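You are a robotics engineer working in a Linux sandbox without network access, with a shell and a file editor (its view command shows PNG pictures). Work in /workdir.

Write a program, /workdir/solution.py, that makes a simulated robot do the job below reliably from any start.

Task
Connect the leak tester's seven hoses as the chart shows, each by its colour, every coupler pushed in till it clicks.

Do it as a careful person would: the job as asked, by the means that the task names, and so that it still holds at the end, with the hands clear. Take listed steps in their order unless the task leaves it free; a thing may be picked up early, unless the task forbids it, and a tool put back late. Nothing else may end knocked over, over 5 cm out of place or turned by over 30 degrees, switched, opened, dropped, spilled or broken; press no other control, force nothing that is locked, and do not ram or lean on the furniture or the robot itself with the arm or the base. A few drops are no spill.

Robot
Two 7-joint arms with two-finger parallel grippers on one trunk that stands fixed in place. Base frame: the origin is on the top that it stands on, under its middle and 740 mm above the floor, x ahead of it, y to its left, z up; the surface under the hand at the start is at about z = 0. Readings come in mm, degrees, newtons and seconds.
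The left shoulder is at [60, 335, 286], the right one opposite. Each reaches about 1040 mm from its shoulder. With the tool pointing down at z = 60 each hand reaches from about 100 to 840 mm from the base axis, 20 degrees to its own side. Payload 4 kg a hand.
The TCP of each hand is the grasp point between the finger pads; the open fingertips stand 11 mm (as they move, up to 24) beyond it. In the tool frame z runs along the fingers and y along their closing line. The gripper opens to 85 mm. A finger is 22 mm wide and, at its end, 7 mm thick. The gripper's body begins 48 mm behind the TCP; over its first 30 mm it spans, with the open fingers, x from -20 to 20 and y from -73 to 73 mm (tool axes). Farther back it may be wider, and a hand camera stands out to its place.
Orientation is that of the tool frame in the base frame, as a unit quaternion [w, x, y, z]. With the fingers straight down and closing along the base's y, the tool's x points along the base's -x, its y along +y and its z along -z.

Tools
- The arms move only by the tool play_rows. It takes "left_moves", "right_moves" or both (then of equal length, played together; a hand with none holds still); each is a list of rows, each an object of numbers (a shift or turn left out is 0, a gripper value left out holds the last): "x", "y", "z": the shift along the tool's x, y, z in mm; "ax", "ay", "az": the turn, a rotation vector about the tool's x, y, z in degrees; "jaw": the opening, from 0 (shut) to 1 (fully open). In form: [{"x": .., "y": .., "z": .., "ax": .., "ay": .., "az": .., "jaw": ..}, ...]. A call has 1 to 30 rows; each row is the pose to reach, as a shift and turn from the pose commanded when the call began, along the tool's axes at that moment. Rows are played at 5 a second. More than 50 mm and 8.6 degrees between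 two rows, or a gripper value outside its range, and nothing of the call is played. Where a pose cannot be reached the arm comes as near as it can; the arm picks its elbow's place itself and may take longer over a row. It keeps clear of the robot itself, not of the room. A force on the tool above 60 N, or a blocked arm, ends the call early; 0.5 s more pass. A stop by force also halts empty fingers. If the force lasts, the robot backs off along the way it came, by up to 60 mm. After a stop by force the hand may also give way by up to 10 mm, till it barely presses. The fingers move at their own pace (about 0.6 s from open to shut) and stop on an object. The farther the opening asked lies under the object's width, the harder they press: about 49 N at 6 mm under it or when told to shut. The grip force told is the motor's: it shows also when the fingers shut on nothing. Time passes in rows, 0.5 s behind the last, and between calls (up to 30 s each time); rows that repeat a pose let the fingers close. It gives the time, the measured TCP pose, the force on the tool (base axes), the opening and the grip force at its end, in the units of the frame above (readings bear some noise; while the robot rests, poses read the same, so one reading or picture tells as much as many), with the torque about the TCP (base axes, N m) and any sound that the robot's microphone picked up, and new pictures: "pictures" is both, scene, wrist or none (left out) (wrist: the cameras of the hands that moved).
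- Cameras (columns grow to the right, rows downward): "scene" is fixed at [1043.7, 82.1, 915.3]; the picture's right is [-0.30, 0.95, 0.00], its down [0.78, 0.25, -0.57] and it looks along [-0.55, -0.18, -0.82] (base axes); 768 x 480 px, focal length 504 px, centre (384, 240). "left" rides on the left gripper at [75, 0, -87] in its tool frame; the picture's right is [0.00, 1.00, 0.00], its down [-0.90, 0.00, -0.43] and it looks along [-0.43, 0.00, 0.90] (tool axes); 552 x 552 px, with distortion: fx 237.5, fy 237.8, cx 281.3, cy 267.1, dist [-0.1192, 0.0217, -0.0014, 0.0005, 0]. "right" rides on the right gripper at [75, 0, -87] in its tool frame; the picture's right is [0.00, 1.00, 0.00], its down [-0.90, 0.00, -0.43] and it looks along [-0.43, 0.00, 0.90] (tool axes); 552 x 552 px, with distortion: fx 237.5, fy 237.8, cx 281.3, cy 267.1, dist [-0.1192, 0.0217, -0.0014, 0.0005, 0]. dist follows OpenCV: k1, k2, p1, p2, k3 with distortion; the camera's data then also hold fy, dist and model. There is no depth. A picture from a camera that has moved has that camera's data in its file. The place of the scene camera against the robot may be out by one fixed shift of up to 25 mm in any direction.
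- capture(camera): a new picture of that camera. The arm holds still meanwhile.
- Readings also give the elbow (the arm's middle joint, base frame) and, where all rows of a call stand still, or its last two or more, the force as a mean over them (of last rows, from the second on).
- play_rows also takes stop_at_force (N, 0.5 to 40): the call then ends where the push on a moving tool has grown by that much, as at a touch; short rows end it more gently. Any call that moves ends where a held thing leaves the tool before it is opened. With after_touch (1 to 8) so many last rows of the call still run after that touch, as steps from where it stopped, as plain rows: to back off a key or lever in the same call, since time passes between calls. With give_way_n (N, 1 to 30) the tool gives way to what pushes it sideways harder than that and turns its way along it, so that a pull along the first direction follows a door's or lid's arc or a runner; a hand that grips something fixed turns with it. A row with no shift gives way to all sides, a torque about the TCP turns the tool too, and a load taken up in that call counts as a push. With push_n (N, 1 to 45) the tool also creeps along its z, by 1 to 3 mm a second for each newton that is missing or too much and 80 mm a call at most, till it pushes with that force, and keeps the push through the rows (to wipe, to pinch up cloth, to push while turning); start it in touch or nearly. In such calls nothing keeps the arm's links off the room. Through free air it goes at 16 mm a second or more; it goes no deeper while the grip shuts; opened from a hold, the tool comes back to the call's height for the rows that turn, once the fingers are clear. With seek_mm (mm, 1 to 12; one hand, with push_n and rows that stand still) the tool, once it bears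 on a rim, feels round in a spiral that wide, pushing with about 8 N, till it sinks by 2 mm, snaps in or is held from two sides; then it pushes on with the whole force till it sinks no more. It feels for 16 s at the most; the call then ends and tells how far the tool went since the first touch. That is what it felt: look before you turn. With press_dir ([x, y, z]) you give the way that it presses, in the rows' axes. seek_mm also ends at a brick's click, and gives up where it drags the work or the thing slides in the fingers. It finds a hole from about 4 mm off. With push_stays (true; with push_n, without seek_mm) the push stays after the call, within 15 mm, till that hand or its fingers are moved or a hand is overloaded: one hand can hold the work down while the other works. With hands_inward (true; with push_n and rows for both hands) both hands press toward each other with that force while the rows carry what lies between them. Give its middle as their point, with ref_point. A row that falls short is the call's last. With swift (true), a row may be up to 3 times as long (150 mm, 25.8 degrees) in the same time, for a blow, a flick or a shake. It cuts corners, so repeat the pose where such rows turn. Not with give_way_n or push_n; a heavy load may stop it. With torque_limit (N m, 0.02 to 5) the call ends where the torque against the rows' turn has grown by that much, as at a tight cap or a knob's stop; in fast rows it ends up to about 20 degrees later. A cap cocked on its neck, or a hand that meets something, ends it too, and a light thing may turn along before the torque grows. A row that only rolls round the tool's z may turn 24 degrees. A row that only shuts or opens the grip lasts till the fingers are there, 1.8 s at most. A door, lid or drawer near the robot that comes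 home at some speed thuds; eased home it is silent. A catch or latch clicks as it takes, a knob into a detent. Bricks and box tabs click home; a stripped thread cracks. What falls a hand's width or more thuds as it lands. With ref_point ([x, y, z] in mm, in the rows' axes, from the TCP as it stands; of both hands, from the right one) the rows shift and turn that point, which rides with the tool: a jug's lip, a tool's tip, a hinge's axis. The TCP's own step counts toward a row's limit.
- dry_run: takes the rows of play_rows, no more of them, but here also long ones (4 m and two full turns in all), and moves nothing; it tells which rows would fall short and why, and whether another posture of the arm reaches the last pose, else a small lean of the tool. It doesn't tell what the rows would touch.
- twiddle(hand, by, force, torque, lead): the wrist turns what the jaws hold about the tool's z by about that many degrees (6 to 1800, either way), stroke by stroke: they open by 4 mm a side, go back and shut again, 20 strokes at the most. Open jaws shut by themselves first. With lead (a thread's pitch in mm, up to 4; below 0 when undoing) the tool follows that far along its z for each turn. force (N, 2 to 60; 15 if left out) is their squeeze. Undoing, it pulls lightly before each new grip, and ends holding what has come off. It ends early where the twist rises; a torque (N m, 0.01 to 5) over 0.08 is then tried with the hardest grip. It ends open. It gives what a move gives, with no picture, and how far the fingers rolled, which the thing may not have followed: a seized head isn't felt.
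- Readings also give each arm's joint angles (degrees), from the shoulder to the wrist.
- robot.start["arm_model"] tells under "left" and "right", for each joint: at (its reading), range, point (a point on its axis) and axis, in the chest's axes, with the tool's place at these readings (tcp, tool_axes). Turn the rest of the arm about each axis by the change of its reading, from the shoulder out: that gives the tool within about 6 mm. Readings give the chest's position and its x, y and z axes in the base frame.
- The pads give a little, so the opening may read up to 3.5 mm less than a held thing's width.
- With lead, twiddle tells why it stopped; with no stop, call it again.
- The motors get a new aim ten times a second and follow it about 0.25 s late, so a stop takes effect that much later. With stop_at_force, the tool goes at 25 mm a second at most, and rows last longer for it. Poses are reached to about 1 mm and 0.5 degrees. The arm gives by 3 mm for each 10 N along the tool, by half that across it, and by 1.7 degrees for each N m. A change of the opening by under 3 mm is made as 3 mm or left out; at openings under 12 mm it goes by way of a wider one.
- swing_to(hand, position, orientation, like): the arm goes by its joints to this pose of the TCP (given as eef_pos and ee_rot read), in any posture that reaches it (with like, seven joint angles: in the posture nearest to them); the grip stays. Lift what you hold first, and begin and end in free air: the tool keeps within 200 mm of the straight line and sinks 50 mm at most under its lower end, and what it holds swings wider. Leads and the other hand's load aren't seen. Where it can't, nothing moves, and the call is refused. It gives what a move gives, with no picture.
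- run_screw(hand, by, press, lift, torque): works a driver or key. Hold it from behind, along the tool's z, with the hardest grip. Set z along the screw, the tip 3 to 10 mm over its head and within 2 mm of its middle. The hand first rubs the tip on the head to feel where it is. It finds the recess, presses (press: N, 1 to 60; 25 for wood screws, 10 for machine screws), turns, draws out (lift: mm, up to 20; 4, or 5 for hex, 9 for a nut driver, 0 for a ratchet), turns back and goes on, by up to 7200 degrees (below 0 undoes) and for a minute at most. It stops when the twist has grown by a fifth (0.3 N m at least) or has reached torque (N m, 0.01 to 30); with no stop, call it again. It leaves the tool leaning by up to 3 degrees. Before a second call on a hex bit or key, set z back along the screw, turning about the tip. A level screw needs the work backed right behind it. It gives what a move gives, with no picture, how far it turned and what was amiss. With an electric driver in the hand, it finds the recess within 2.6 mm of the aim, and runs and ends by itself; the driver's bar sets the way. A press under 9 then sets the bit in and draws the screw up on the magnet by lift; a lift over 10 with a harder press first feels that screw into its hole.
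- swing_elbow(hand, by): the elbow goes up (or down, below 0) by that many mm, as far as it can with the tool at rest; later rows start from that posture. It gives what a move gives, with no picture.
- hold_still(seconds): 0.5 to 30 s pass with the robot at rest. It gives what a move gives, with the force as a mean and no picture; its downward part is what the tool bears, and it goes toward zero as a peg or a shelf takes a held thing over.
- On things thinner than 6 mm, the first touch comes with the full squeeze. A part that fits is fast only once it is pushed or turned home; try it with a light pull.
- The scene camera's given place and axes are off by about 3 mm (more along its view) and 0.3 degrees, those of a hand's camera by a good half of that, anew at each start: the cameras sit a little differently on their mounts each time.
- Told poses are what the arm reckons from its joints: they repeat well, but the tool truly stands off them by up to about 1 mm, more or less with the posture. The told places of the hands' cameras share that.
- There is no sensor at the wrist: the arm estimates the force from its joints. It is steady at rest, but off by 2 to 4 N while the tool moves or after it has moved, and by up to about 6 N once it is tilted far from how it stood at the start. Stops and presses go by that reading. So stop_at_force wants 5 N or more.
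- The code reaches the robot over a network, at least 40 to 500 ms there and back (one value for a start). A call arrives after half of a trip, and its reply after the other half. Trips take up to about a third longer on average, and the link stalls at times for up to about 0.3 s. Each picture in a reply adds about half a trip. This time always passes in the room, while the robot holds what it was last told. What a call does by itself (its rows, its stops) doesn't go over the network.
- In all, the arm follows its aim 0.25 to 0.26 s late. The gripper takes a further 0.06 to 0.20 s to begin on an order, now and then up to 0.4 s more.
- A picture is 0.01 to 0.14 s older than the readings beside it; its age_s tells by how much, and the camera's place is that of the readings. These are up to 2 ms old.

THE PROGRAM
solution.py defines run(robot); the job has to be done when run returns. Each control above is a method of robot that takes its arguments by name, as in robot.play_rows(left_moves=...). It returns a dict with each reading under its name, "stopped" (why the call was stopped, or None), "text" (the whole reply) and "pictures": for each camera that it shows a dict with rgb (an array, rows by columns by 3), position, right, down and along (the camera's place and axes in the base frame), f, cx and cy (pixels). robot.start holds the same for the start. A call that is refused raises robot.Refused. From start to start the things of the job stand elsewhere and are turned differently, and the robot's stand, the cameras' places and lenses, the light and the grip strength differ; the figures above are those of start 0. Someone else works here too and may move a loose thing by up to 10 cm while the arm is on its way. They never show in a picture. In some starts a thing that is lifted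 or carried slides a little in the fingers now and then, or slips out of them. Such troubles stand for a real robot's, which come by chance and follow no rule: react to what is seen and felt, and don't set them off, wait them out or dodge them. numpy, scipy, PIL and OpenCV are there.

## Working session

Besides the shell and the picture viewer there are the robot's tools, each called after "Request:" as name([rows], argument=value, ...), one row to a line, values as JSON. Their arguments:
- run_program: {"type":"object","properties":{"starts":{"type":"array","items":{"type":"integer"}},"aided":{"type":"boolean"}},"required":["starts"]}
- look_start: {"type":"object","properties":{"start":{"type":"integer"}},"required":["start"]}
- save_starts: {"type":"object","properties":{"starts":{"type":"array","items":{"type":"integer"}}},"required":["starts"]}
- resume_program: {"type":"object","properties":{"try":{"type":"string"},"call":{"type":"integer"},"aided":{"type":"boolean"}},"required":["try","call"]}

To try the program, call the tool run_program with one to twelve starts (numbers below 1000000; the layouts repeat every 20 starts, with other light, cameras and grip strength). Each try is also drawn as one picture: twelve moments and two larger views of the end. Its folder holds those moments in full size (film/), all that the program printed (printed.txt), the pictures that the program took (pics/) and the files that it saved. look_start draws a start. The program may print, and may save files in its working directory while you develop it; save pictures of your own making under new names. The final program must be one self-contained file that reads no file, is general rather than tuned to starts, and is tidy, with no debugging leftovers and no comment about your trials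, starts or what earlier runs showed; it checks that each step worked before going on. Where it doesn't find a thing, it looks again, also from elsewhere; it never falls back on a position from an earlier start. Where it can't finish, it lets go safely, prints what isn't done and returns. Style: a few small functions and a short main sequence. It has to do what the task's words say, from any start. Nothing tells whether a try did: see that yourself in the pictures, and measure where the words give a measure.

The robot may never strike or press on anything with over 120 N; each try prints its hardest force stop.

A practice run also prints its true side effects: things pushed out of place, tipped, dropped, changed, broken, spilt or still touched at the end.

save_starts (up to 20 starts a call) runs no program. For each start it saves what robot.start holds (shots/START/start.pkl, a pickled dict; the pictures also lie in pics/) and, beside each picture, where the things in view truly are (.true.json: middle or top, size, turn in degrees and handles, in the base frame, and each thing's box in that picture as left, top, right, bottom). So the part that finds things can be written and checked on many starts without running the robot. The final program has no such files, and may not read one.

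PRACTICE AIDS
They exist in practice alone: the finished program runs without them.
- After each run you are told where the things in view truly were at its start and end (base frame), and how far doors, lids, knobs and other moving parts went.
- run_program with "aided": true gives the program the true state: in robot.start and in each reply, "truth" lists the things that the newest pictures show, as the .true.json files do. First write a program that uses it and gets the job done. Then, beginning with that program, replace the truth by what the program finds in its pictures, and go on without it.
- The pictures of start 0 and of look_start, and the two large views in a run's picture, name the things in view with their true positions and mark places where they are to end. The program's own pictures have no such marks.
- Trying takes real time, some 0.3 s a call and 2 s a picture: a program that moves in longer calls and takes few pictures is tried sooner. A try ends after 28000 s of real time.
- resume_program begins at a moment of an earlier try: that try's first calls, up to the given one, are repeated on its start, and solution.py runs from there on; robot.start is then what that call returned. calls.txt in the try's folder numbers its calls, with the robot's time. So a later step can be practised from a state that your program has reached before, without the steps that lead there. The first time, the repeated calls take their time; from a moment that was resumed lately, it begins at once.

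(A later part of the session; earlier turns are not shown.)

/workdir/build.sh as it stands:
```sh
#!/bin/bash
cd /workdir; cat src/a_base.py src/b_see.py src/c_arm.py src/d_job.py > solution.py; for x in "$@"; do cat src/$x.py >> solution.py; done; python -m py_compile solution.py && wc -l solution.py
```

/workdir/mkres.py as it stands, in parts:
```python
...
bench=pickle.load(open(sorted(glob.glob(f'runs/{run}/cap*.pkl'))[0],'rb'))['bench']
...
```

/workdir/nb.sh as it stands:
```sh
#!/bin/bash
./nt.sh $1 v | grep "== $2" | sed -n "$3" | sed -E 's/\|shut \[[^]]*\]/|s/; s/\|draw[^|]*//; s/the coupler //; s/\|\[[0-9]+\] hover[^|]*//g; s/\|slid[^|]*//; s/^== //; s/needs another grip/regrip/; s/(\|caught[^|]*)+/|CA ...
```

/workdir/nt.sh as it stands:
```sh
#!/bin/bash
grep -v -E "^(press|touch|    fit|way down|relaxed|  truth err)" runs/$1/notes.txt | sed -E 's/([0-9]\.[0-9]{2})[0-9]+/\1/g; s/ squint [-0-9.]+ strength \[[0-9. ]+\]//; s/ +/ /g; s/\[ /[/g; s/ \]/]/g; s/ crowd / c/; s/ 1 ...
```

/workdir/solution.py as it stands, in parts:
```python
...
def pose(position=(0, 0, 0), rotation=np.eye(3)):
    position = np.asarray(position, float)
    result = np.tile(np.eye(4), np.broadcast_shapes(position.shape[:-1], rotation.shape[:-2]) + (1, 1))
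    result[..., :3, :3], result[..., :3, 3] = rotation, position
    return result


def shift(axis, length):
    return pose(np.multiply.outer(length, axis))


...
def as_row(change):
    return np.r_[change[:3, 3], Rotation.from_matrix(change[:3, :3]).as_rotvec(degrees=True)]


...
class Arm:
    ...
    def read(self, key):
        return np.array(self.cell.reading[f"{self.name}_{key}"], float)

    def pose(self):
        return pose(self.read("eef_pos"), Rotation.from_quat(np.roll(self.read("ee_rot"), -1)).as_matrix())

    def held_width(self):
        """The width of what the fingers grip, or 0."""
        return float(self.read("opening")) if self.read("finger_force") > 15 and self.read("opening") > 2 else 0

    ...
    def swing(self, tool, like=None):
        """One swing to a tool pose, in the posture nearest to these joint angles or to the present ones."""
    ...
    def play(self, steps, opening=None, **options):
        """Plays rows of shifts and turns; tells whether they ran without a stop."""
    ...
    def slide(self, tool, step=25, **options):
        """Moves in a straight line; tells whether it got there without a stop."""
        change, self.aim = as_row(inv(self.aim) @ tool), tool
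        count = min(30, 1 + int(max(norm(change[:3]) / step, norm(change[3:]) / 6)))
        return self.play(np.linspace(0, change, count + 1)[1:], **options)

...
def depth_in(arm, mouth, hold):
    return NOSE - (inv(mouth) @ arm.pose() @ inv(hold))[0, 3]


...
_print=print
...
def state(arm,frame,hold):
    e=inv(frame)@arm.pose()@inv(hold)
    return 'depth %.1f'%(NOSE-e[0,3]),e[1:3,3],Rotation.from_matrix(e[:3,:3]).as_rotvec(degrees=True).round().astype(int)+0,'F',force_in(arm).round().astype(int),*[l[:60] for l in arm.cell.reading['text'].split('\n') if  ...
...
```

```bash
cd /workdir && sed -n 420,424p runs/028_start107/calls.txt; python mkres.py 028_start107 422 1 && cat >> solution.py <<'EOF'

def connect_all(cell):
    arm=cell.arms[1];port=10
    mouth=cell.mouth(port)
    arm.aim=arm.pose()
    frame=pose((arm.pose()@shift(Z,13.5))[:3,3],cell.bench[:3,:3])
    hold=inv(frame)@arm.pose()
    def straight(step):
        return pose((arm.pose() @ inv(hold))[:3, 3], mouth[:3, :3]) @ pose(step) @ hold
    def say(t):
        _print(t,*state(arm,mouth,hold),'lead',(inv(mouth)@arm.aim@inv(hold))[:3,3]-(inv(mouth)@arm.pose()@inv(hold))[:3,3],as_row(inv(arm.pose())@arm.aim)[3:],'T',arm.read('wrist_torque'),'w',arm.held_width(),[l[:100] for l in cell.reading['text'].split('\n') if not l.startswith(('left','right_','time','chest','right j'))])
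    say('start')
    d0=depth_in(arm,mouth,hold)
    for k in range(14):
        force=arm.read('contact_force')@mouth[:3,:3]
        arm.slide(arm.aim@inv(arm.pose())@straight(np.r_[3,force[1:]/5]))
        say(k)
        if depth_in(arm,mouth,hold)<d0-8 or norm(force)>50: break
    arm.swing(arm.pose())
    say('end')
EOF
python -m py_compile solution.py
```

```text
420 817.6 s swing_to
421 820.9 s play_rows
422 822.2 s play_rows
423 824.2 s play_rows
424 825.1 s swing_to
1199 solution.py
[11, 13, 9, 12]
```

Request:
resume_program(try="028_start107", call=422)

```text
start 107: the program ran to its end; ended at 832 s after 12 calls; force stops 0; side effects: lt orange hose a is still touched; picture: runs/029_start107/film.png
truly, at the start (base frame, mm): blue hose middle [300.0, -358.0, 3.0]; blue coupler middle [197.0, -349.0, 8.0], turned 70.0 degrees; blue coupler middle [215.0, -300.0, 8.0], turned 70.0 degrees; white hose middle [421.0, -353.0, 5.0]; white coupler middle [346.0, -281.0, 8.0], turned 32.0 degrees; white coupler middle [399.0, -252.0, 9.0], turned 26.0 degrees; black hose middle [399.0, -261.0, 4.0]; black coupler middle [315.0, -204.0, 8.0], turned 39.0 degrees; black coupler middle [353.0, -168.0, 8.0], turned 41.0 degrees; green hose middle [485.0, -187.0, 4.0]; green coupler middle [400.0, -129.0, 8.0], turned 41.0 degrees; green coupler middle [440.0, -95.0, 8.0], turned 41.0 degrees; orange hose middle [678.0, -8.0, 5.0]; orange coupler middle [574.0, 3.0, 8.0], turned 72.0 degrees; orange coupler middle [593.0, 41.0, 9.0], turned 75.0 degrees; yellow hose middle [712.0, 44.0, 6.0]
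truly, at the end (base frame, mm): blue hose middle [300.0, -358.0, 3.0]; blue coupler middle [197.0, -349.0, 8.0], turned 70.0 degrees; blue coupler middle [215.0, -300.0, 8.0], turned 70.0 degrees; white hose middle [421.0, -353.0, 5.0]; white coupler middle [346.0, -281.0, 8.0], turned 32.0 degrees; white coupler middle [399.0, -252.0, 9.0], turned 26.0 degrees; black hose middle [399.0, -261.0, 4.0]; black coupler middle [315.0, -204.0, 8.0], turned 39.0 degrees; black coupler middle [353.0, -168.0, 8.0], turned 41.0 degrees; green hose middle [485.0, -187.0, 4.0]; green coupler middle [400.0, -129.0, 8.0], turned 41.0 degrees; green coupler middle [440.0, -95.0, 8.0], turned 41.0 degrees; orange hose middle [659.0, 21.0, 19.0]; orange coupler middle [589.0, 110.0, 49.0], turned -137.0 degrees; orange coupler middle [629.0, 70.0, 20.0], turned -159.0 degrees; yellow hose middle [642.0, 86.0, 30.0]
start depth 11.6 [2.3 1.2] [0 0 0] F [ 1  2 -1] lead [0. 0. 0.] [-0.  0.  0.] T [ 0.3 -0.2 -0.2] w 15.5 []
0 depth 11.6 [2.5 1.2] [0 0 0] F [-1  2 -1] lead [ 3.   0.3 -0.2] [0.  0.  0.1] T [ 0.3 -0.2 -0.2] w 15.5 []
1 depth 11.5 [2.4 1.2] [0 0 0] F [-4  3 -1] lead [ 5.9  0.7 -0.5] [0. 0. 0.] T [ 0.1  0.1 -0.1] w 15.2 []
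2 depth 11.6 [2.5 1.1] [0 0 0] F [-6  2  1] lead [ 9.   1.2 -0.6] [0.1 0.2 0.1] T [ 0.1  0.1 -0.1] w 15.2 []
3 depth 11.5 [2.6 1.1] [0 0 0] F [-8  2  0] lead [11.9  1.4 -0.4] [0.2 0.6 0.1] T [ 0.1  0.1 -0.1] w 15.2 []
4 depth 11.5 [2.8 1.1] [0 0 0] F [-12   1   1] lead [14.9  1.6 -0.3] [0.5 1.  0.3] T [ 0.1  0.1 -0.1] w 15.2 []
5 depth 11.4 [2.8 1.1] [0 0 0] F [-15   1   1] lead [17.9  1.7 -0.1] [0.6 1.3 0.5] T [ 0.1  0.1 -0.1] w 15.2 []
6 depth 11.4 [2.8 1.3] [0 0 0] F [-18   0   2] lead [20.8  2.  -0. ] [0.7 1.2 0.7] T [0.2 0.3 0.1] w 15.2 []
7 depth 11.4 [2.7 1.2] [0 0 0] F [-20   2   0] lead [23.8  2.   0.6] [0.7 1.3 0.7] T [0.  0.1 0. ] w 15.2 []
8 depth 11.3 [2.8 0.9] [0 0 0] F [-22   0   1] lead [26.8  2.2  1. ] [0.9 1.7 0.7] T [0.  0.2 0.1] w 15.2 []
9 depth 10.7 [2.8 0.9] [0 0 0] F [-25   2   1] lead [29.1  2.2  1.2] [0.7 2.2 0.9] T [-0.   0.3  0.1] w 15.2 []
10 depth -17.3 [2.9 0.3] [ 0 -2 -2] F [-2  1 -2] heard: pop lead [4.1 2.4 2.1] [0.5 0.1 0.2] T [-0.1 -0.1 -0.1] w 15.2 ['heard: pop']
end depth -17.3 [3.3 0.2] [ 0 -2 -2] F [ 0 -1  1] lead [ 0.  -0.4  0.2] [-0.1 -0.2 -0.1] T [ 0.1 -0.1 -0.2] w 15.2 []
not connected: ['blue', 'white', 'black', 'green', 'orange']
```

```bash
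cd /workdir && ./build.sh x_log && ./nb.sh 028_start107 white 1,22p 330
```

```text
1178 solution.py
white 0|[1032,1036] [162 111 8]y20 [157 253 8]y-26|p 1 r inf,1.8 [0 0 10 0] c0|p 3 r 18.4,5.1 [0 0 10 2] c0|s 3.7|lay down 120 189 0 3.3|!! regrip
white 1|[1060,1064] [149 100 8]y42 [98 216 8]y8|p 1 r inf,3.1 [0 0 15 0] c0|p 3 r 21.8,8.7 [0 0 10 5] c0.3|s 3.7|lay down 105 170 0 3.5|!! regrip
white 2|[1089,1093] [124 65 8]y39 [91 209 8]y-6|p 1 r inf,3.3 [0 -4 10 0] c0|p 3 r 18.5,6.5 [0 0 10 3] c0|p 3 Sr 7.1,2.4 [0 0 10 4] c0|s 4|lay down 105 149 0 2.3|!! regrip
white 3|[1110,1114] [117 57 8]y20 [120 208 9]y-31t2|p 1 r inf,4.7 [0 -4 15 0] c0|p 3 r 18.2,6.6 [0 0 15 3] c0|s 3.1|lay down 90 161 -25 3.3|!! regrip
white 4|[1138,1142] [101 68 8]y27 [72 179 8]y-6|p 1 r 22.,4. [0 0 15 0] c0|p 3 r 17.6,5.3 [0 0 15 0] c1.8|p 3 Sr 7.3,5.6 [-25 0 10 0] c1.5|s 15.5|lay down 90 133 0 2.9|!! regrip
white 5|[1160,1164] [101 66 8]y22 [83 170 8]y-5|p 1 r 25.8,4. [0 0 10 0] c0|p 3 r 15.7,4.7 [0 0 15 0] c0|p 3 Sr 3.7,2.3 [0 0 0 0] c0|s 15.2|haul 170 243 0 320 -15 2|HAULED|!! has not clicked yet
white 6|[1204,1208] [228 281 9]y-142t2 [179 267 8]y69|p 3 r 31.6,4.7 [0 0 10 0] c1|p 1 r 32.5,11.1 [0 0 10 0] c9.3|s 15.5|lay down 195 340 -52.08 7.4|!! the hand would have to turn over
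white 7|[1227,1231] [210 266 8]y-144 [141 290 29]y32t-22|p 1 r 25.3,4.7 [0 -4 10 0] c0.3|p 3 r inf,11.2 [0 4 10 0] c8.6|s 15.5|lay down 195 158 -52.65 7.8|!! the hand would have to turn over
white 8|[1250,1254] [197 249 8]y-152 [132 306 20]y10t-22|p 1 r 25.2,5.5 [0 -4 10 0] c0.9|p 3 r inf,16.7 [0 4 10 -2] c10|p 1 Sr 6.7,3. [180 0 0 1] c0.3|s 3.1|lay down 195 189 -61.88 6.9|!! regrip
white 9|[1273,1277] [156 269 25]y66t-6 [216 202 8]y-92|p 3 r 17.,4.3 [0 4 5 0] c0.2|p 1 r inf,4.6 [0 0 15 0] c0.1|s 15.5|[1295] port 1.2,2.9 1.08|PLUGGED 1
white 0|[1311,1315]|[1318,1322]|[1324,1328]|[1330,1334]|[1336,1340]|[1343] [1345] [1347] plan 1 78 r 34.3,1.8 [0 -8 10 0] c0|s 15.2|UNPLUG 1 depth -20.3 [2.7 -0.1] [0 0 0] F [0 1 -1] heard: pop|haul 120 83 0 320 0 1|HAULED|!! has not clicked yet
white 1|[1388,1392] [120 79 18]y-35t24 [134 197 17]y174t22|p 3 r 14.2,3.2 [0 0 10 0] c0|p 1 r inf,6.5 [0 0 10 -2] c0|s 15.2|[1416] port 0.9,2.7 1.12|DROOP|!! has not clicked yet
white 2|[1467,1471] [30 60 47]y-3t-14 [100 108 8]y-117|p 1 78 r 30.,1.3 [0 -8 10 0] c0|p 3 r 14.7,7.9 [0 -4 0 0] c0.2|s 15.2|PLUGGED 1
white 0|[1491,1495] [99 109 8]y-114|p 3 r 13.6,6. [0 -4 5 0] c0.2|s 15.5|lay down 165 129 -24.01 4.8|!! the hand would have to turn over
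white 1|[1514,1518]|[1521,1525]|[1527,1531]|[1534,1538]|[1540,1544]|[1547] [1549] [1551] plan 1 78 r 34.4,1.8 [0 -8 10 0] c0|s 15.2|UNPLUG 1 depth -20.8 2.7,0.3 [0 0 0] F [1 0 0] heard: pop|haul 170 83 0 320 -15 1|HAULED|!! has not clicked yet
white 2|[1592,1596] [181 90 8]y56 [129 148 12]y120t9|p 1 r inf,5.4 [0 0 15 -1] c0|p 3 r 17.9,2.7 [0 0 10 0] c0|p 3 Sr 4.7,1.9 [0 0 20 0] c0|s 15.5|lay down 165 178 30.40 4.7|!! regrip|Not connected: blue, white, orange|
```

```bash
cd /workdir && ./nb.sh 028_start133 green 1,8p 260; echo; ./nb.sh 028_start133 green 18,24p 260; ./nb.sh 028_start133 orange 1,14p 260; echo; ./nb.sh 028_start87 red 1,12p 260
```

```text
green 0|[322,326] [144 350 8]y79 [168 355 8]y119|p 6 r 17.,4.4 [0 0 10 -1] c0.1|p 8 r 15.7,5.1 [0 4 10 -1] c0.1|s 15.2|[345] port [3.5 -2.6] 1.11|PLUGGED 8
green 0|[362,366] [83 387 10]y62t5|p 6 r 28.1,14.8 [0 0 25 0] c8.8|p 6 Sr 8.3,4.7 [-25 0 10 3] c2.2|s 5.9|lay down 120 372 25 2.2|!! regrip
green 1|[382,386] [75 392 12]y50t10|p 6 r 22.6,10.5 [0 0 10 3] c1.6|s 6.2|lay down 120 380 25 4.8|CAUGHT|!! regrip
green 2|[411,415] [64 354 14]y65t13|p 6 l inf,inf [0 -4 0 -2] c0|p 6 Sr 6.5,4. [0 0 10 6] c0|s 2.7|lay down 105 369 25 2.3|CAUGHT|!! regrip
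green 3|[440,444]|[446,450]|[452,456] [80 436 12]y12t10|p 6 r 28.1,13.3 [0 0 10 6] c0.3|s 5.1|lay down 120 360 25 3.3|!! regrip
green 4|[486,490] [56 373 8]y27|p 6 r 28.4,16.9 [0 -4 10 2] c6.1|p 6 Sr 10.2,8.5 [-25 0 0 2] c4.3|s 4.7|lay down 105 358 25 2.9|CAUGHT|!! regrip
green 5|[512,516] [65 372 9]y38t3|p 6 r inf,20. [0 -4 25 2] c7.9|p 6 Sr 12.2,8.4 [25 0 10 5] c5|[518] [520] [522] plan 8 78 r 27.1,2.7 [0 16 10 0] c0.4|s 16|UNPLUG 8 depth 9.9 [-2.3 -0.6] [0 1 -6] F [-28 -3 0]|!! does not come out
green 6|[536,540] [65 372 9]y38t2|p 6 r inf,18.8 [0 -4 25 3] c6.3|p 6 Sr 11.8,7.7 [0 0 10 4] c5.5|s 4.3|lay down 105 372 25 2|!! regrip

green 16|[800,804] [84 359 13]y40t12|p 6 r inf,19.9 [0 4 35 0] c0|p 6 Sr 6.1,3.9 [-25 0 20 3] c0.7|s 4.3|lay down 105 374 25 1.6|!! regrip
green 17|[820,824] [95 417 8]y10|p 6 r 26.8,10.3 [0 4 10 4] c2.8|p 6 Sr 10.3,7.4 [-25 0 10 4] c3.1|[826] [828] [830] plan 8 78 r 28.6,2.9 [0 16 10 0] c0|s 16|UNPLUG 8 depth 8.5 [-0.5 -0.6] [0 1 -5] F [-25 -3 0]|!! does not come out
green 18|[844,848] [105 416 8]y8|p 6 r 16.1,5.4 [0 4 10 0] c1.5|s 15.6|[863] port [2.6 -2.9] 1.07|!! has not clicked yet
green 19|[890,894] [33 330 52]y1t-2|p 6 78 r 35.2,8.6 [0 8 5 0] c6.3|s 15.2|PLUGGED 6
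green 0|[1217,1221]|[1223,1227]|[1229,1233]|[1235,1239]|[1241,1245]|[1247] [1249] [1251] plan 6 78 r 35.4,3. [0 8 20 0] c0|s 16.8|UNPLUG 6 depth 10.3 [-0.3 -0.8] [0 2 4] F [-35 4 0]|!! does not come out
green 1|[1265,1269]|[1271,1275]|[1277,1281]|[1283,1287]|[1289,1293]|[1295] [1297] [1299] plan 6 78 r 34.6,3. [0 8 20 0] c0|s 16.8|UNPLUG 6 depth 9.8 [-0.4 -0.5] [0 2 4] F [-36 3 0]|!! does not come out
green 2|[1313,1317]|[1319,1323]|[1325,1329]|[1331,1335]|[1337,1341]|[1343] [1345] [1347] plan 6 78 r 34.3,3. [0 8 20 0] c0|s 16.8|UNPLUG 6 depth 10 [-0.5 -0.5] [0 2 5] F [-35 4 1]|!! does not come out
orange 0|[180,184] [162 472 8]y-23 [142 429 8]y-25|p 10 r 15.,3.1 [0 0 10 0] c0|p 7 r 14.7,2.2 [0 0 10 0] c0|s 15.2|[201] port [2.6 -2.5] 1.03|PLUGGED 10
orange 0|[219,223] [94 425 8]y47|p 7 r 18.9,8.5 [0 4 10 1] c3.2|p 7 Sr 8.7,4.8 [0 0 10 1] c3.7|s 5.5|lay down 105 470 25 3|!! regrip
orange 1|[239,243] [88 457 8]y39|p 7 r 25.6,11.8 [0 4 15 1] c3.1|s 3.1|lay down 135 444 50 3.7|!! regrip
orange 2|[264,268] [72 446 8]y32|p 7 r 19.9,11.6 [0 4 0 0] c0|p 7 Sr 4.6,2.2 [0 0 10 1] c0|s 3.9|lay down 105 476 25 2.8|!! regrip
orange 3|[285,289] [100 446 8]y49|p 7 r 14.3,3.4 [0 0 10 0] c0|s 15.2|[304] port [3.1 -1.8] 1.2|PLUGGED 7
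orange 0|[1119,1123] [25 379 45]y-5t-12|p 7 78 r 54.8,20.9 [0 8 10 0] c19.1|!! something is in the fingers' way
orange 1|[1133,1137] [26 379 46]y-5t-12|p 7 78 r 50.7,16.3 [0 8 10 0] c14.5|!! something is in the fingers' way
orange 2|[1147,1151] [26 379 46]y-5t-12|p 7 78 r 47.1,17.9 [0 8 20 0] c14.3|!! something is in the fingers' way
orange 3|[1161,1165] [26 378 45]y-5t-8|p 7 78 r 46.7,17.6 [0 8 10 0] c13.8|!! something is in the fingers' way
orange 4|[1175,1179] [26 378 46]y-6t-12|p 7 78 r 48.5,18.5 [0 8 10 0] c14.5|!! something is in the fingers' way
orange 5|[1189,1193] [30 381 54]y2t12|p 7 78 r 47.2,19.5 [0 8 5 0] c13.5|s 15.2|pull depth 8.7 [-3. 0.7] [0 1 1] F [-10 0 0]|PLUGGED 7

red 0|[4,8] [201 705 8]y37 [232 664 8]y37|p 13 l inf,inf [0 -4 0 -2] c0|p 11 l inf,inf [0 -4 0 -2] c0.1|p 11 Sr 7.7,6.3 [0 0 -30 0] c0.5|s 15.6|lay down 120 650 50 17.4|!! regrip
red 1|[34,38] [123 650 8]y44 [99 684 8]y49|p 11 l inf,inf [0 -4 0 -2] c12.4|p 13 l inf,inf [0 -4 0 -2] c0.7|p 13 Sr 5.7,4.6 [25 0 -20 0] c0.8|s 15.6|lay down 105 714 0 inf|!! regrip
red 2|[52,56] [123 656 9]y57t3 [96 681 9]y69t2|p 11 l 17.7,inf [0 -4 0 0] c0.8|p 13 l 17.6,inf [0 -4 0 0] c0.4|p 13 Sr 5.6,4.7 [0 0 -30 0] c0.4|s 15.6|lay down 105 710 50 14.7|!! regrip
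red 3|[73,77] [133 672 8]y47 [108 710 8]y50|p 11 l inf,inf [0 -4 0 -2] c0.1|p 13 l inf,inf [0 -4 0 -2] c0.4|p 11 Sl 5.4,6.2 [0 0 -10 0] c0.4|s 15.1|lay down 75 645 25 9.3|!! regrip
red 4|[100,104] [65 697 8]y21 [75 643 8]y24|p 13 l 14.4,inf [0 0 0 0] c0.8|p 11 l 14.1,inf [0 0 0 0] c0.7|p 11 Sl 3.6,8.8 [25 0 0 0] c1.1|s 15.6|lay down 75 646 0 8|!! regrip
red 5|[120,124] [52 696 8]y23 [72 642 8]y23|p 13 l 12.9,inf [0 4 0 0] c1|p 11 l 12.3,inf [0 -4 0 0] c0.8|p 11 Sl 3.9,7.4 [25 0 -10 2] c0|s 3.6|haul 120 652 -25 320 15 5.6|HAULED|!! has not clicked yet
red 6|[161,165] [116 648 8]y-7 [122 632 8]y41|p 11 l 17.6,inf [0 4 0 -1] c0.2|p 13 l inf,inf [0 -4 0 -2] c19.9|s 15.1|[182] port [11. -1.] 1.01|DROOP|lay down 75 526 25 5.9|!! out of the left arm's reach
red 7|[201,205] [57 639 8]y-1 [84 533 8]y24|p 13 l 11.,inf [0 0 5 0] c0|p 11 r 10.3,9.8 [0 4 10 -1] c1.8|s 15.1|[219] port [10.5 -1.] 1.08|PLUGGED 13
red 0|[235,239] [103 549 8]y48|p 11 l 12.6,13.1 [0 -4 5 -1] c0.6|s 15.1|[256] port [10.9 -1.] 1.03|!! has not clicked yet
red 1|[278,282] [35 600 47]y-4t-12|p 11 78 r 18.6,13.3 [0 24 20 0] c8.5|s 15.6|UNPLUG 11 depth 8.3 [-1.7 -0.7] [0 1 1] F [-25 5 0]|!! does not come out
red 2|[310,314] [30 600 50]y0t-18|p 11 78 r 37.1,9.2 [0 24 10 0] c7.2|s 15.1|PLUGGED 11
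```

```bash
cd /workdir && grep -n -i -E "pop|thud" runs/028_start133/log.txt runs/028_start107/log.txt runs/028_start157/log.txt | cut -c1-210; grep -n -E "^(==|PLUGGED|UNPLUG)" runs/028_start133/notes.txt | tail -42 | cut -c1-40 | tr '\n' ';'; python caps.py 028_start133 3 1 0 1217 1219 1221 2>&1 | tail -2; sed -n 1,20p caps.py
```

```text
runs/028_start133/log.txt:818:818 play_ r 1749.5 [181.  412.6 200.6] [ 18  53   2  46 -16  94 -49] [-0.1 -1.   0.3] 60.5  ['heard: thud']
runs/028_start133/log.txt:838:838 swing r 1787.6 [ 36.9 430.8  59.4] [ 27  44  -8  95 -15  28 -69] [ 6.4 -4.2  0. ] 15.2  ['heard: pop']
runs/028_start107/log.txt:729:729 play_ r 1480.6 [123.2 488.6 200.5] [ 30  59   4  31 -10  98 -44] [ 1.1  0.1 -0.4] 60.8  ['heard: thud']
runs/028_start107/log.txt:1136:1136 play_ r 2257.0 [109.7 151.1 199.8] [ 27  11  25 120 -23  57 -59] [ 0.3 -0.3  0.8] 60.1  ['heard: thud']
runs/028_start107/log.txt:1356:1356 play_ r 2721.0 [59.5 62.7 63. ] [  0  27 -20 137   7  29 -72] [ 0.2  1.3 -0.7] 15.5  ['heard: pop']
runs/028_start107/log.txt:1560:1560 play_ r 3094.8 [59.8 62.7 63.2] [  1  27 -20 137   7  29 -71] [1.  0.3 0.4] 15.2  ['heard: pop']
runs/028_start157/log.txt:255:255 play_ r 484.9 [118.5 509.2  81.3] [ 26  63  -5  44  -6  76 -83] [0.7 0.3 0. ] 60.1  ['heard: thud']
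259:== green 13 1512.1;266:== green 14 1577.3;273:== green 15 1636.5;285:== green 16 1702.0;292:== green 17 1749.5;299:UNPLUG 8 depth 8.5 [-0.5 -0.6] [ 0  ;301:== green 18 1798.0;324:== green 19 1873.0;335:PLUGGED 6;336:== black 0 1914.9;351:PLUGGED 5;352:== black 0 1977.4;365:PLUGGED 4;366:== white 0 2039.5;379:PLUGGED 1;380:== white 0 2111.7;393:PLUGGED 3;394:== blue 0 2173.0;408:PLUGGED 2;409:== blue 0 2239.9;421:PLUGGED 0;422:== orange 0 2308.2;427:== orange 1 2339.3;432:== orange 2 2369.6;437:== orange 3 2399.4;442:== orange 4 2430.9;447:== orange 5 2461.0;462:PLUGGED 7;463:== green 0 2509.7;472:UNPLUG 6 depth 10.3 [-0.3 -0.8] [0 2;474:== green 1 2595.6;483:UNPLUG 6 depth 9.8 [-0.4 -0.5] [0 2 ;485:== green 2 2681.6;494:UNPLUG 6 depth 10.0 [-0.5 -0.5] [0 2;496:== green 3 2768.9;505:UNPLUG 6 depth 9.4 [-0.1 -0.6] [0 2 ;507:== green 4 2859.8;516:UNPLUG 6 depth 9.3 [-0.2 -0.7] [0 2 ;518:== green 5 2954.2;527:UNPLUG 6 depth 9.2 [-0.6 -0.5] [0 2 ;529:== green 6 3040.8;538:UNPLUG 6 depth 9.5 [-0.4 -0.7] [0 2 ;                                                           ~^^^
IndexError: list index out of range
# usage: caps.py run cols scale crop|- idx...
import sys,pickle,cv2,numpy as np
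run,cols,scale,crop=sys.argv[1],int(sys.argv[2]),float(sys.argv[3]),sys.argv[4]
ims=[]
for k in sys.argv[5:]:
    r=run
    if ':' in k: r,k=k.split(':')
    im=pickle.load(open('/workdir/runs/%s/cap%03d.pkl'%(r,int(k)),'rb'))['pic']['rgb'][...,::-1]
    if crop=='h': im=im[270:430,236:326]
    elif crop!='-': a=list(map(int,crop.split(',')));im=im[a[1]:a[3],a[0]:a[2]]
    im=cv2.resize(im,None,fx=scale,fy=scale,interpolation=cv2.INTER_AREA if scale<1 else cv2.INTER_CUBIC)
    cv2.putText(im,k,(3,14),0,.5,(255,0,255),1);ims.append(im)
while len(ims)%cols: ims.append(ims[0]*0)
cv2.imwrite('/workdir/v/a.png',np.vstack([np.hstack(ims[i:i+cols]) for i in range(0,len(ims),cols)]))
```

```bash
cd /workdir && grep -E "^(83[5-9]|84[01]) " runs/028_start133/log.txt | cut -c1-200; python caps.py 028_start133 3 1.3 100,60,460,380 1217 1219 1221
```

```text
835 play_ r 1783.0 [ 29.3 434.6  62.3] [ 30  43  -7  96 -15  26 -72] [ 0.8 -1.1 -0.3] 30.4  []
836 play_ r 1784.4 [ 29.7 431.9  60.5] [ 30  43  -7  96 -15  27 -71] [ 2.2 -6.6 -0.5] 16.0  []
837 play_ r 1786.5 [ 31.6 432.3  59.9] [ 27  44  -8  95 -15  28 -69] [-25.2  -3.5   0. ] 15.6  []
838 swing r 1787.6 [ 36.9 430.8  59.4] [ 27  44  -8  95 -15  28 -69] [ 6.4 -4.2  0. ] 15.2  ['heard: pop']
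839 play_ r 1789.2 [ 36.9 431.   59.3] [ 27  44  -8  95 -15  28 -68] [ 0.8 -0.7 -0.7] 30.4  []
840 play_ r 1792.5 [ 42.8 416.2 117.1] [ 26  37  -7  96 -15  35 -69] [ 1.6 -1.3 -0.3] 30.4  []
841 play_ r 1793.9 [ 42.6 416.2 116.7] [ 26  37  -8  95 -15  35 -69] [ 1.3 -1.6 -1. ] 60.5  []
```

View /workdir/v/a.png

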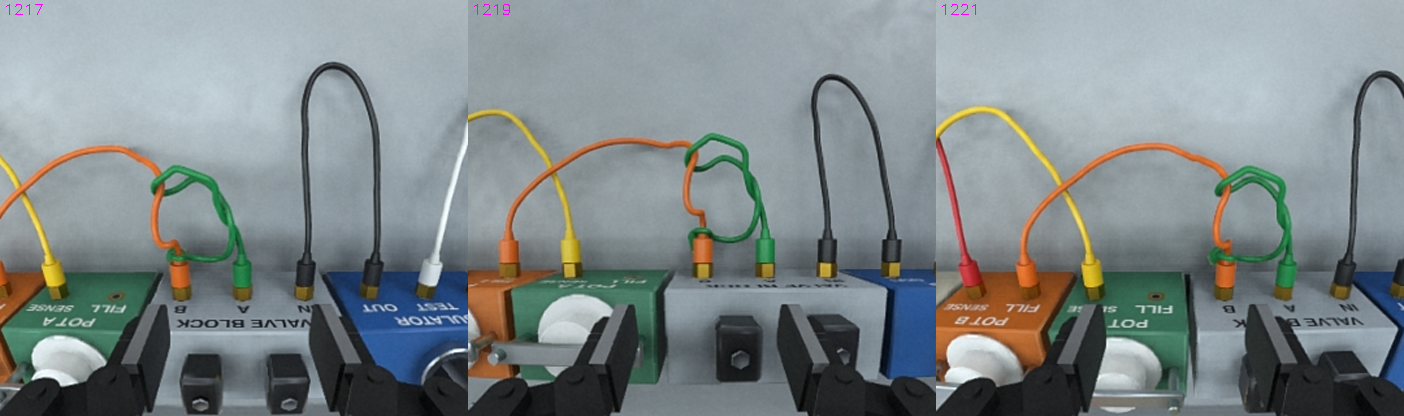

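```bash
cd /workdir && python mkres.py 028_start107 422 1 >/dev/null && cat >> solution.py <<'EOF'

def connect_all(cell):
    arm=cell.arms[1];port=10
    mouth=cell.mouth(port)
    arm.aim=arm.pose()
    frame=pose((arm.pose()@shift(Z,13.5))[:3,3],cell.bench[:3,:3])
    hold=inv(frame)@arm.pose()
    def straight(step):
        return pose((arm.pose() @ inv(hold))[:3, 3], mouth[:3, :3]) @ pose(step) @ hold
    def say(t):
        _print(t,*state(arm,mouth,hold),'lead',(inv(mouth)@arm.aim@inv(hold))[:3,3]-(inv(mouth)@arm.pose()@inv(hold))[:3,3],'w',arm.held_width(),[l[:160] for l in cell.reading['text'].split('\n') if not l.startswith(('left','right_','time','chest','right j'))])
    for k in range(11):
        force=arm.read('contact_force')@mouth[:3,:3]
        arm.slide(arm.aim@inv(arm.pose())@straight(np.r_[-5,force[1:]/5]))
        say(k)
        if norm(force)>42: break
    arm.swing(straight((0,0,0)))
    say('relaxed')
    arm.play([[]]*8,push_n=44,press_dir=hold[0,:3].tolist())
    say('pulled')
EOF
python -m py_compile solution.py
```

```text
(no output)
```

Request:
resume_program(try="028_start107", call=422)

```text
start 107: the program ran to its end; ended at 835 s after 13 calls; force stops 0; side effects: lt orange hose a is still touched; picture: runs/030_start107/film.png
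truly, at the start (base frame, mm): blue hose middle [300.0, -358.0, 3.0]; blue coupler middle [197.0, -349.0, 8.0], turned 70.0 degrees; blue coupler middle [215.0, -300.0, 8.0], turned 70.0 degrees; white hose middle [421.0, -353.0, 5.0]; white coupler middle [346.0, -281.0, 8.0], turned 32.0 degrees; white coupler middle [399.0, -252.0, 9.0], turned 26.0 degrees; black hose middle [399.0, -261.0, 4.0]; black coupler middle [315.0, -204.0, 8.0], turned 39.0 degrees; black coupler middle [353.0, -168.0, 8.0], turned 41.0 degrees; green hose middle [485.0, -187.0, 4.0]; green coupler middle [400.0, -129.0, 8.0], turned 41.0 degrees; green coupler middle [440.0, -95.0, 8.0], turned 41.0 degrees; orange hose middle [678.0, -8.0, 5.0]; orange coupler middle [574.0, 3.0, 8.0], turned 72.0 degrees; orange coupler middle [593.0, 41.0, 9.0], turned 75.0 degrees; yellow hose middle [712.0, 44.0, 6.0]
truly, at the end (base frame, mm): blue hose middle [300.0, -358.0, 3.0]; blue coupler middle [197.0, -349.0, 8.0], turned 70.0 degrees; blue coupler middle [215.0, -300.0, 8.0], turned 70.0 degrees; white hose middle [421.0, -353.0, 5.0]; white coupler middle [346.0, -281.0, 8.0], turned 32.0 degrees; white coupler middle [399.0, -252.0, 9.0], turned 26.0 degrees; black hose middle [399.0, -261.0, 4.0]; black coupler middle [315.0, -204.0, 8.0], turned 39.0 degrees; black coupler middle [353.0, -168.0, 8.0], turned 41.0 degrees; green hose middle [485.0, -187.0, 4.0]; green coupler middle [400.0, -129.0, 8.0], turned 41.0 degrees; green coupler middle [440.0, -95.0, 8.0], turned 41.0 degrees; orange hose middle [664.0, 22.0, 18.0]; orange coupler middle [601.0, 97.0, 51.0], turned -136.0 degrees; orange coupler middle [622.0, 65.0, 13.0], turned -145.0 degrees; yellow hose middle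 [641.0, 86.0, 29.0]
0 depth 11.6 [2.4 1.3] [0 0 0] F [ 5  1 -1] lead [-5.   0.4 -0.3] w 15.2 []
1 depth 11.6 [2.4 1.4] [0 0 0] F [10  0  0] lead [-10.    0.5  -0.6] w 15.2 []
2 depth 11.6 [2.4 1.4] [ 0  0 -1] F [14  0  0] lead [-15.    0.5  -0.7] w 15.2 []
3 depth 11.7 [2.6 1.4] [0 0 0] F [19  1 -1] lead [-19.9   0.1  -0.7] w 15.2 []
4 depth 11.8 [2.7 1.4] [0 0 0] F [24  0 -1] lead [-24.8   0.1  -0.7] w 15.2 []
5 depth 11.9 [2.6 1.3] [ 0  0 -1] F [28  1 -1] lead [-29.7   0.1  -0.8] w 15.2 []
6 depth 12.5 [2.9 1.1] [0 0 0] F [33  1  1] lead [-34.1  -0.2  -0.5] w 15.2 []
7 depth 12.5 [2.9 1.1] [0 0 0] F [ 2 -1  1] stopped in row 1 (right hand): the arm was blocked; the comm lead [0. 0. 0.] w 15.2 ['stops so far: 1', 'stopped in row 1 (right hand): the arm was blocked; the commanded pose is now the measured one']
8 depth 12.4 [2.8 1.1] [0 0 0] F [7 0 1] lead [-5.   0.   0.1] w 15.2 ['stops so far: 1']
9 depth 12.4 [2.8 1.1] [0 0 0] F [11  0  0] lead [-10.1  -0.    0.2] w 15.2 ['stops so far: 1']
10 depth 12.4 [2.9 1.1] [0 0 0] F [15 -2  0] lead [-15.   -0.2   0.3] w 15.2 ['stops so far: 1']
relaxed depth 12.5 [3. 1.] [0 0 0] F [ 3 -1 -1] lead [ 0.  -0.1  0.1] w 15.2 ['stops so far: 1']
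pulled depth -34.8 [2.8 1.7] [0 0 0] F [ 0  0 -1] heard: pop lead [0. 0. 0.] w 15.2 ['heard: pop', 'stops so far: 1']
not connected: ['blue', 'white', 'black', 'green', 'orange']
```

```bash
cd /workdir && python mkres.py 028_start107 422 1 >/dev/null && cat >> solution.py <<'EOF'

def connect_all(cell):
    arm=cell.arms[1];port=10
    mouth=cell.mouth(port)
    arm.aim=arm.pose()
    frame=pose((arm.pose()@shift(Z,13.5))[:3,3],cell.bench[:3,:3])
    hold=inv(frame)@arm.pose()
    def straight(step):
        return pose((arm.pose() @ inv(hold))[:3, 3], mouth[:3, :3]) @ pose(step) @ hold
    def say(t):
        _print(t,cell.reading['time'],*state(arm,mouth,hold),'w',arm.held_width(),[l[:260] for l in cell.reading['text'].split('\n') if not l.startswith(('left','right_','time','chest','right j'))])
    for n in (6,12,24):
        arm.play([[]]*n,push_n=44,press_dir=(-hold[0,:3]).tolist())
        say(n)
        arm.swing(straight((0,0,0)))
        say('relaxed')
    arm.play([[]]*6,push_n=44,press_dir=hold[0,:3].tolist())
    say('pulled')
EOF
python -m py_compile solution.py
```

```text
(no output)
```

Request:
resume_program(try="028_start107", call=422)

```text
start 107: the program ran to its end; ended at 838 s after 7 calls; force stops 0; side effects: lt orange hose a is still touched; picture: runs/031_start107/film.png
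truly, at the start (base frame, mm): blue hose middle [300.0, -358.0, 3.0]; blue coupler middle [197.0, -349.0, 8.0], turned 70.0 degrees; blue coupler middle [215.0, -300.0, 8.0], turned 70.0 degrees; white hose middle [421.0, -353.0, 5.0]; white coupler middle [346.0, -281.0, 8.0], turned 32.0 degrees; white coupler middle [399.0, -252.0, 9.0], turned 26.0 degrees; black hose middle [399.0, -261.0, 4.0]; black coupler middle [315.0, -204.0, 8.0], turned 39.0 degrees; black coupler middle [353.0, -168.0, 8.0], turned 41.0 degrees; green hose middle [485.0, -187.0, 4.0]; green coupler middle [400.0, -129.0, 8.0], turned 41.0 degrees; green coupler middle [440.0, -95.0, 8.0], turned 41.0 degrees; orange hose middle [678.0, -8.0, 5.0]; orange coupler middle [574.0, 3.0, 8.0], turned 72.0 degrees; orange coupler middle [593.0, 41.0, 9.0], turned 75.0 degrees; yellow hose middle [712.0, 44.0, 6.0]
truly, at the end (base frame, mm): blue hose middle [300.0, -358.0, 3.0]; blue coupler middle [197.0, -349.0, 8.0], turned 70.0 degrees; blue coupler middle [215.0, -300.0, 8.0], turned 70.0 degrees; white hose middle [421.0, -353.0, 5.0]; white coupler middle [346.0, -281.0, 8.0], turned 32.0 degrees; white coupler middle [399.0, -252.0, 9.0], turned 26.0 degrees; black hose middle [399.0, -261.0, 4.0]; black coupler middle [315.0, -204.0, 8.0], turned 39.0 degrees; black coupler middle [353.0, -168.0, 8.0], turned 41.0 degrees; green hose middle [485.0, -187.0, 4.0]; green coupler middle [400.0, -129.0, 8.0], turned 41.0 degrees; green coupler middle [440.0, -95.0, 8.0], turned 41.0 degrees; orange hose middle [645.0, 31.0, 26.0]; orange coupler middle [568.0, 131.0, 49.0], turned -134.0 degrees; orange coupler middle [636.0, 82.0, 24.0], turned -178.0 degrees; yellow hose middle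 [642.0, 90.0, 32.0]
6 824.0 depth 11.8 [2.1 1.6] [ 0 -2 -2] F [34 -1  1] w 15.2 []
relaxed 825.0 depth 11.8 [2.9 0.8] [0 0 0] F [ 2  3 -3] w 15.2 []
12 828.5 depth 13.4 [2.4 1.4] [ 0 -3 -2] F [1 1 0] stopped in row 12 (right hand): the arm was blocked; the com w 15.2 ['stops so far: 1', 'stopped in row 12 (right hand): the arm was blocked; the commanded pose is now the measured one']
relaxed 829.6 depth 13.4 [ 3.4 -0.1] [0 0 0] F [ 1  3 -2] w 15.2 ['stops so far: 1']
24 835.5 depth 14.8 [2.5 0.6] [ 0 -3 -2] F [1 1 0] stopped in row 24 (right hand): the arm was blocked; the com w 15.2 ['stops so far: 2', 'stopped in row 24 (right hand): the arm was blocked; the commanded pose is now the measured one']
relaxed 836.6 depth 14.7 [ 3.5 -0.3] [0 0 0] F [ 1  3 -1] w 15.2 ['stops so far: 2']
pulled 838.4 depth 14.5 [ 4.  -0.6] [0 2 2] F [-31   6   0] w 15.2 ['stops so far: 2']
not connected: ['blue', 'white', 'black', 'green', 'orange']
```

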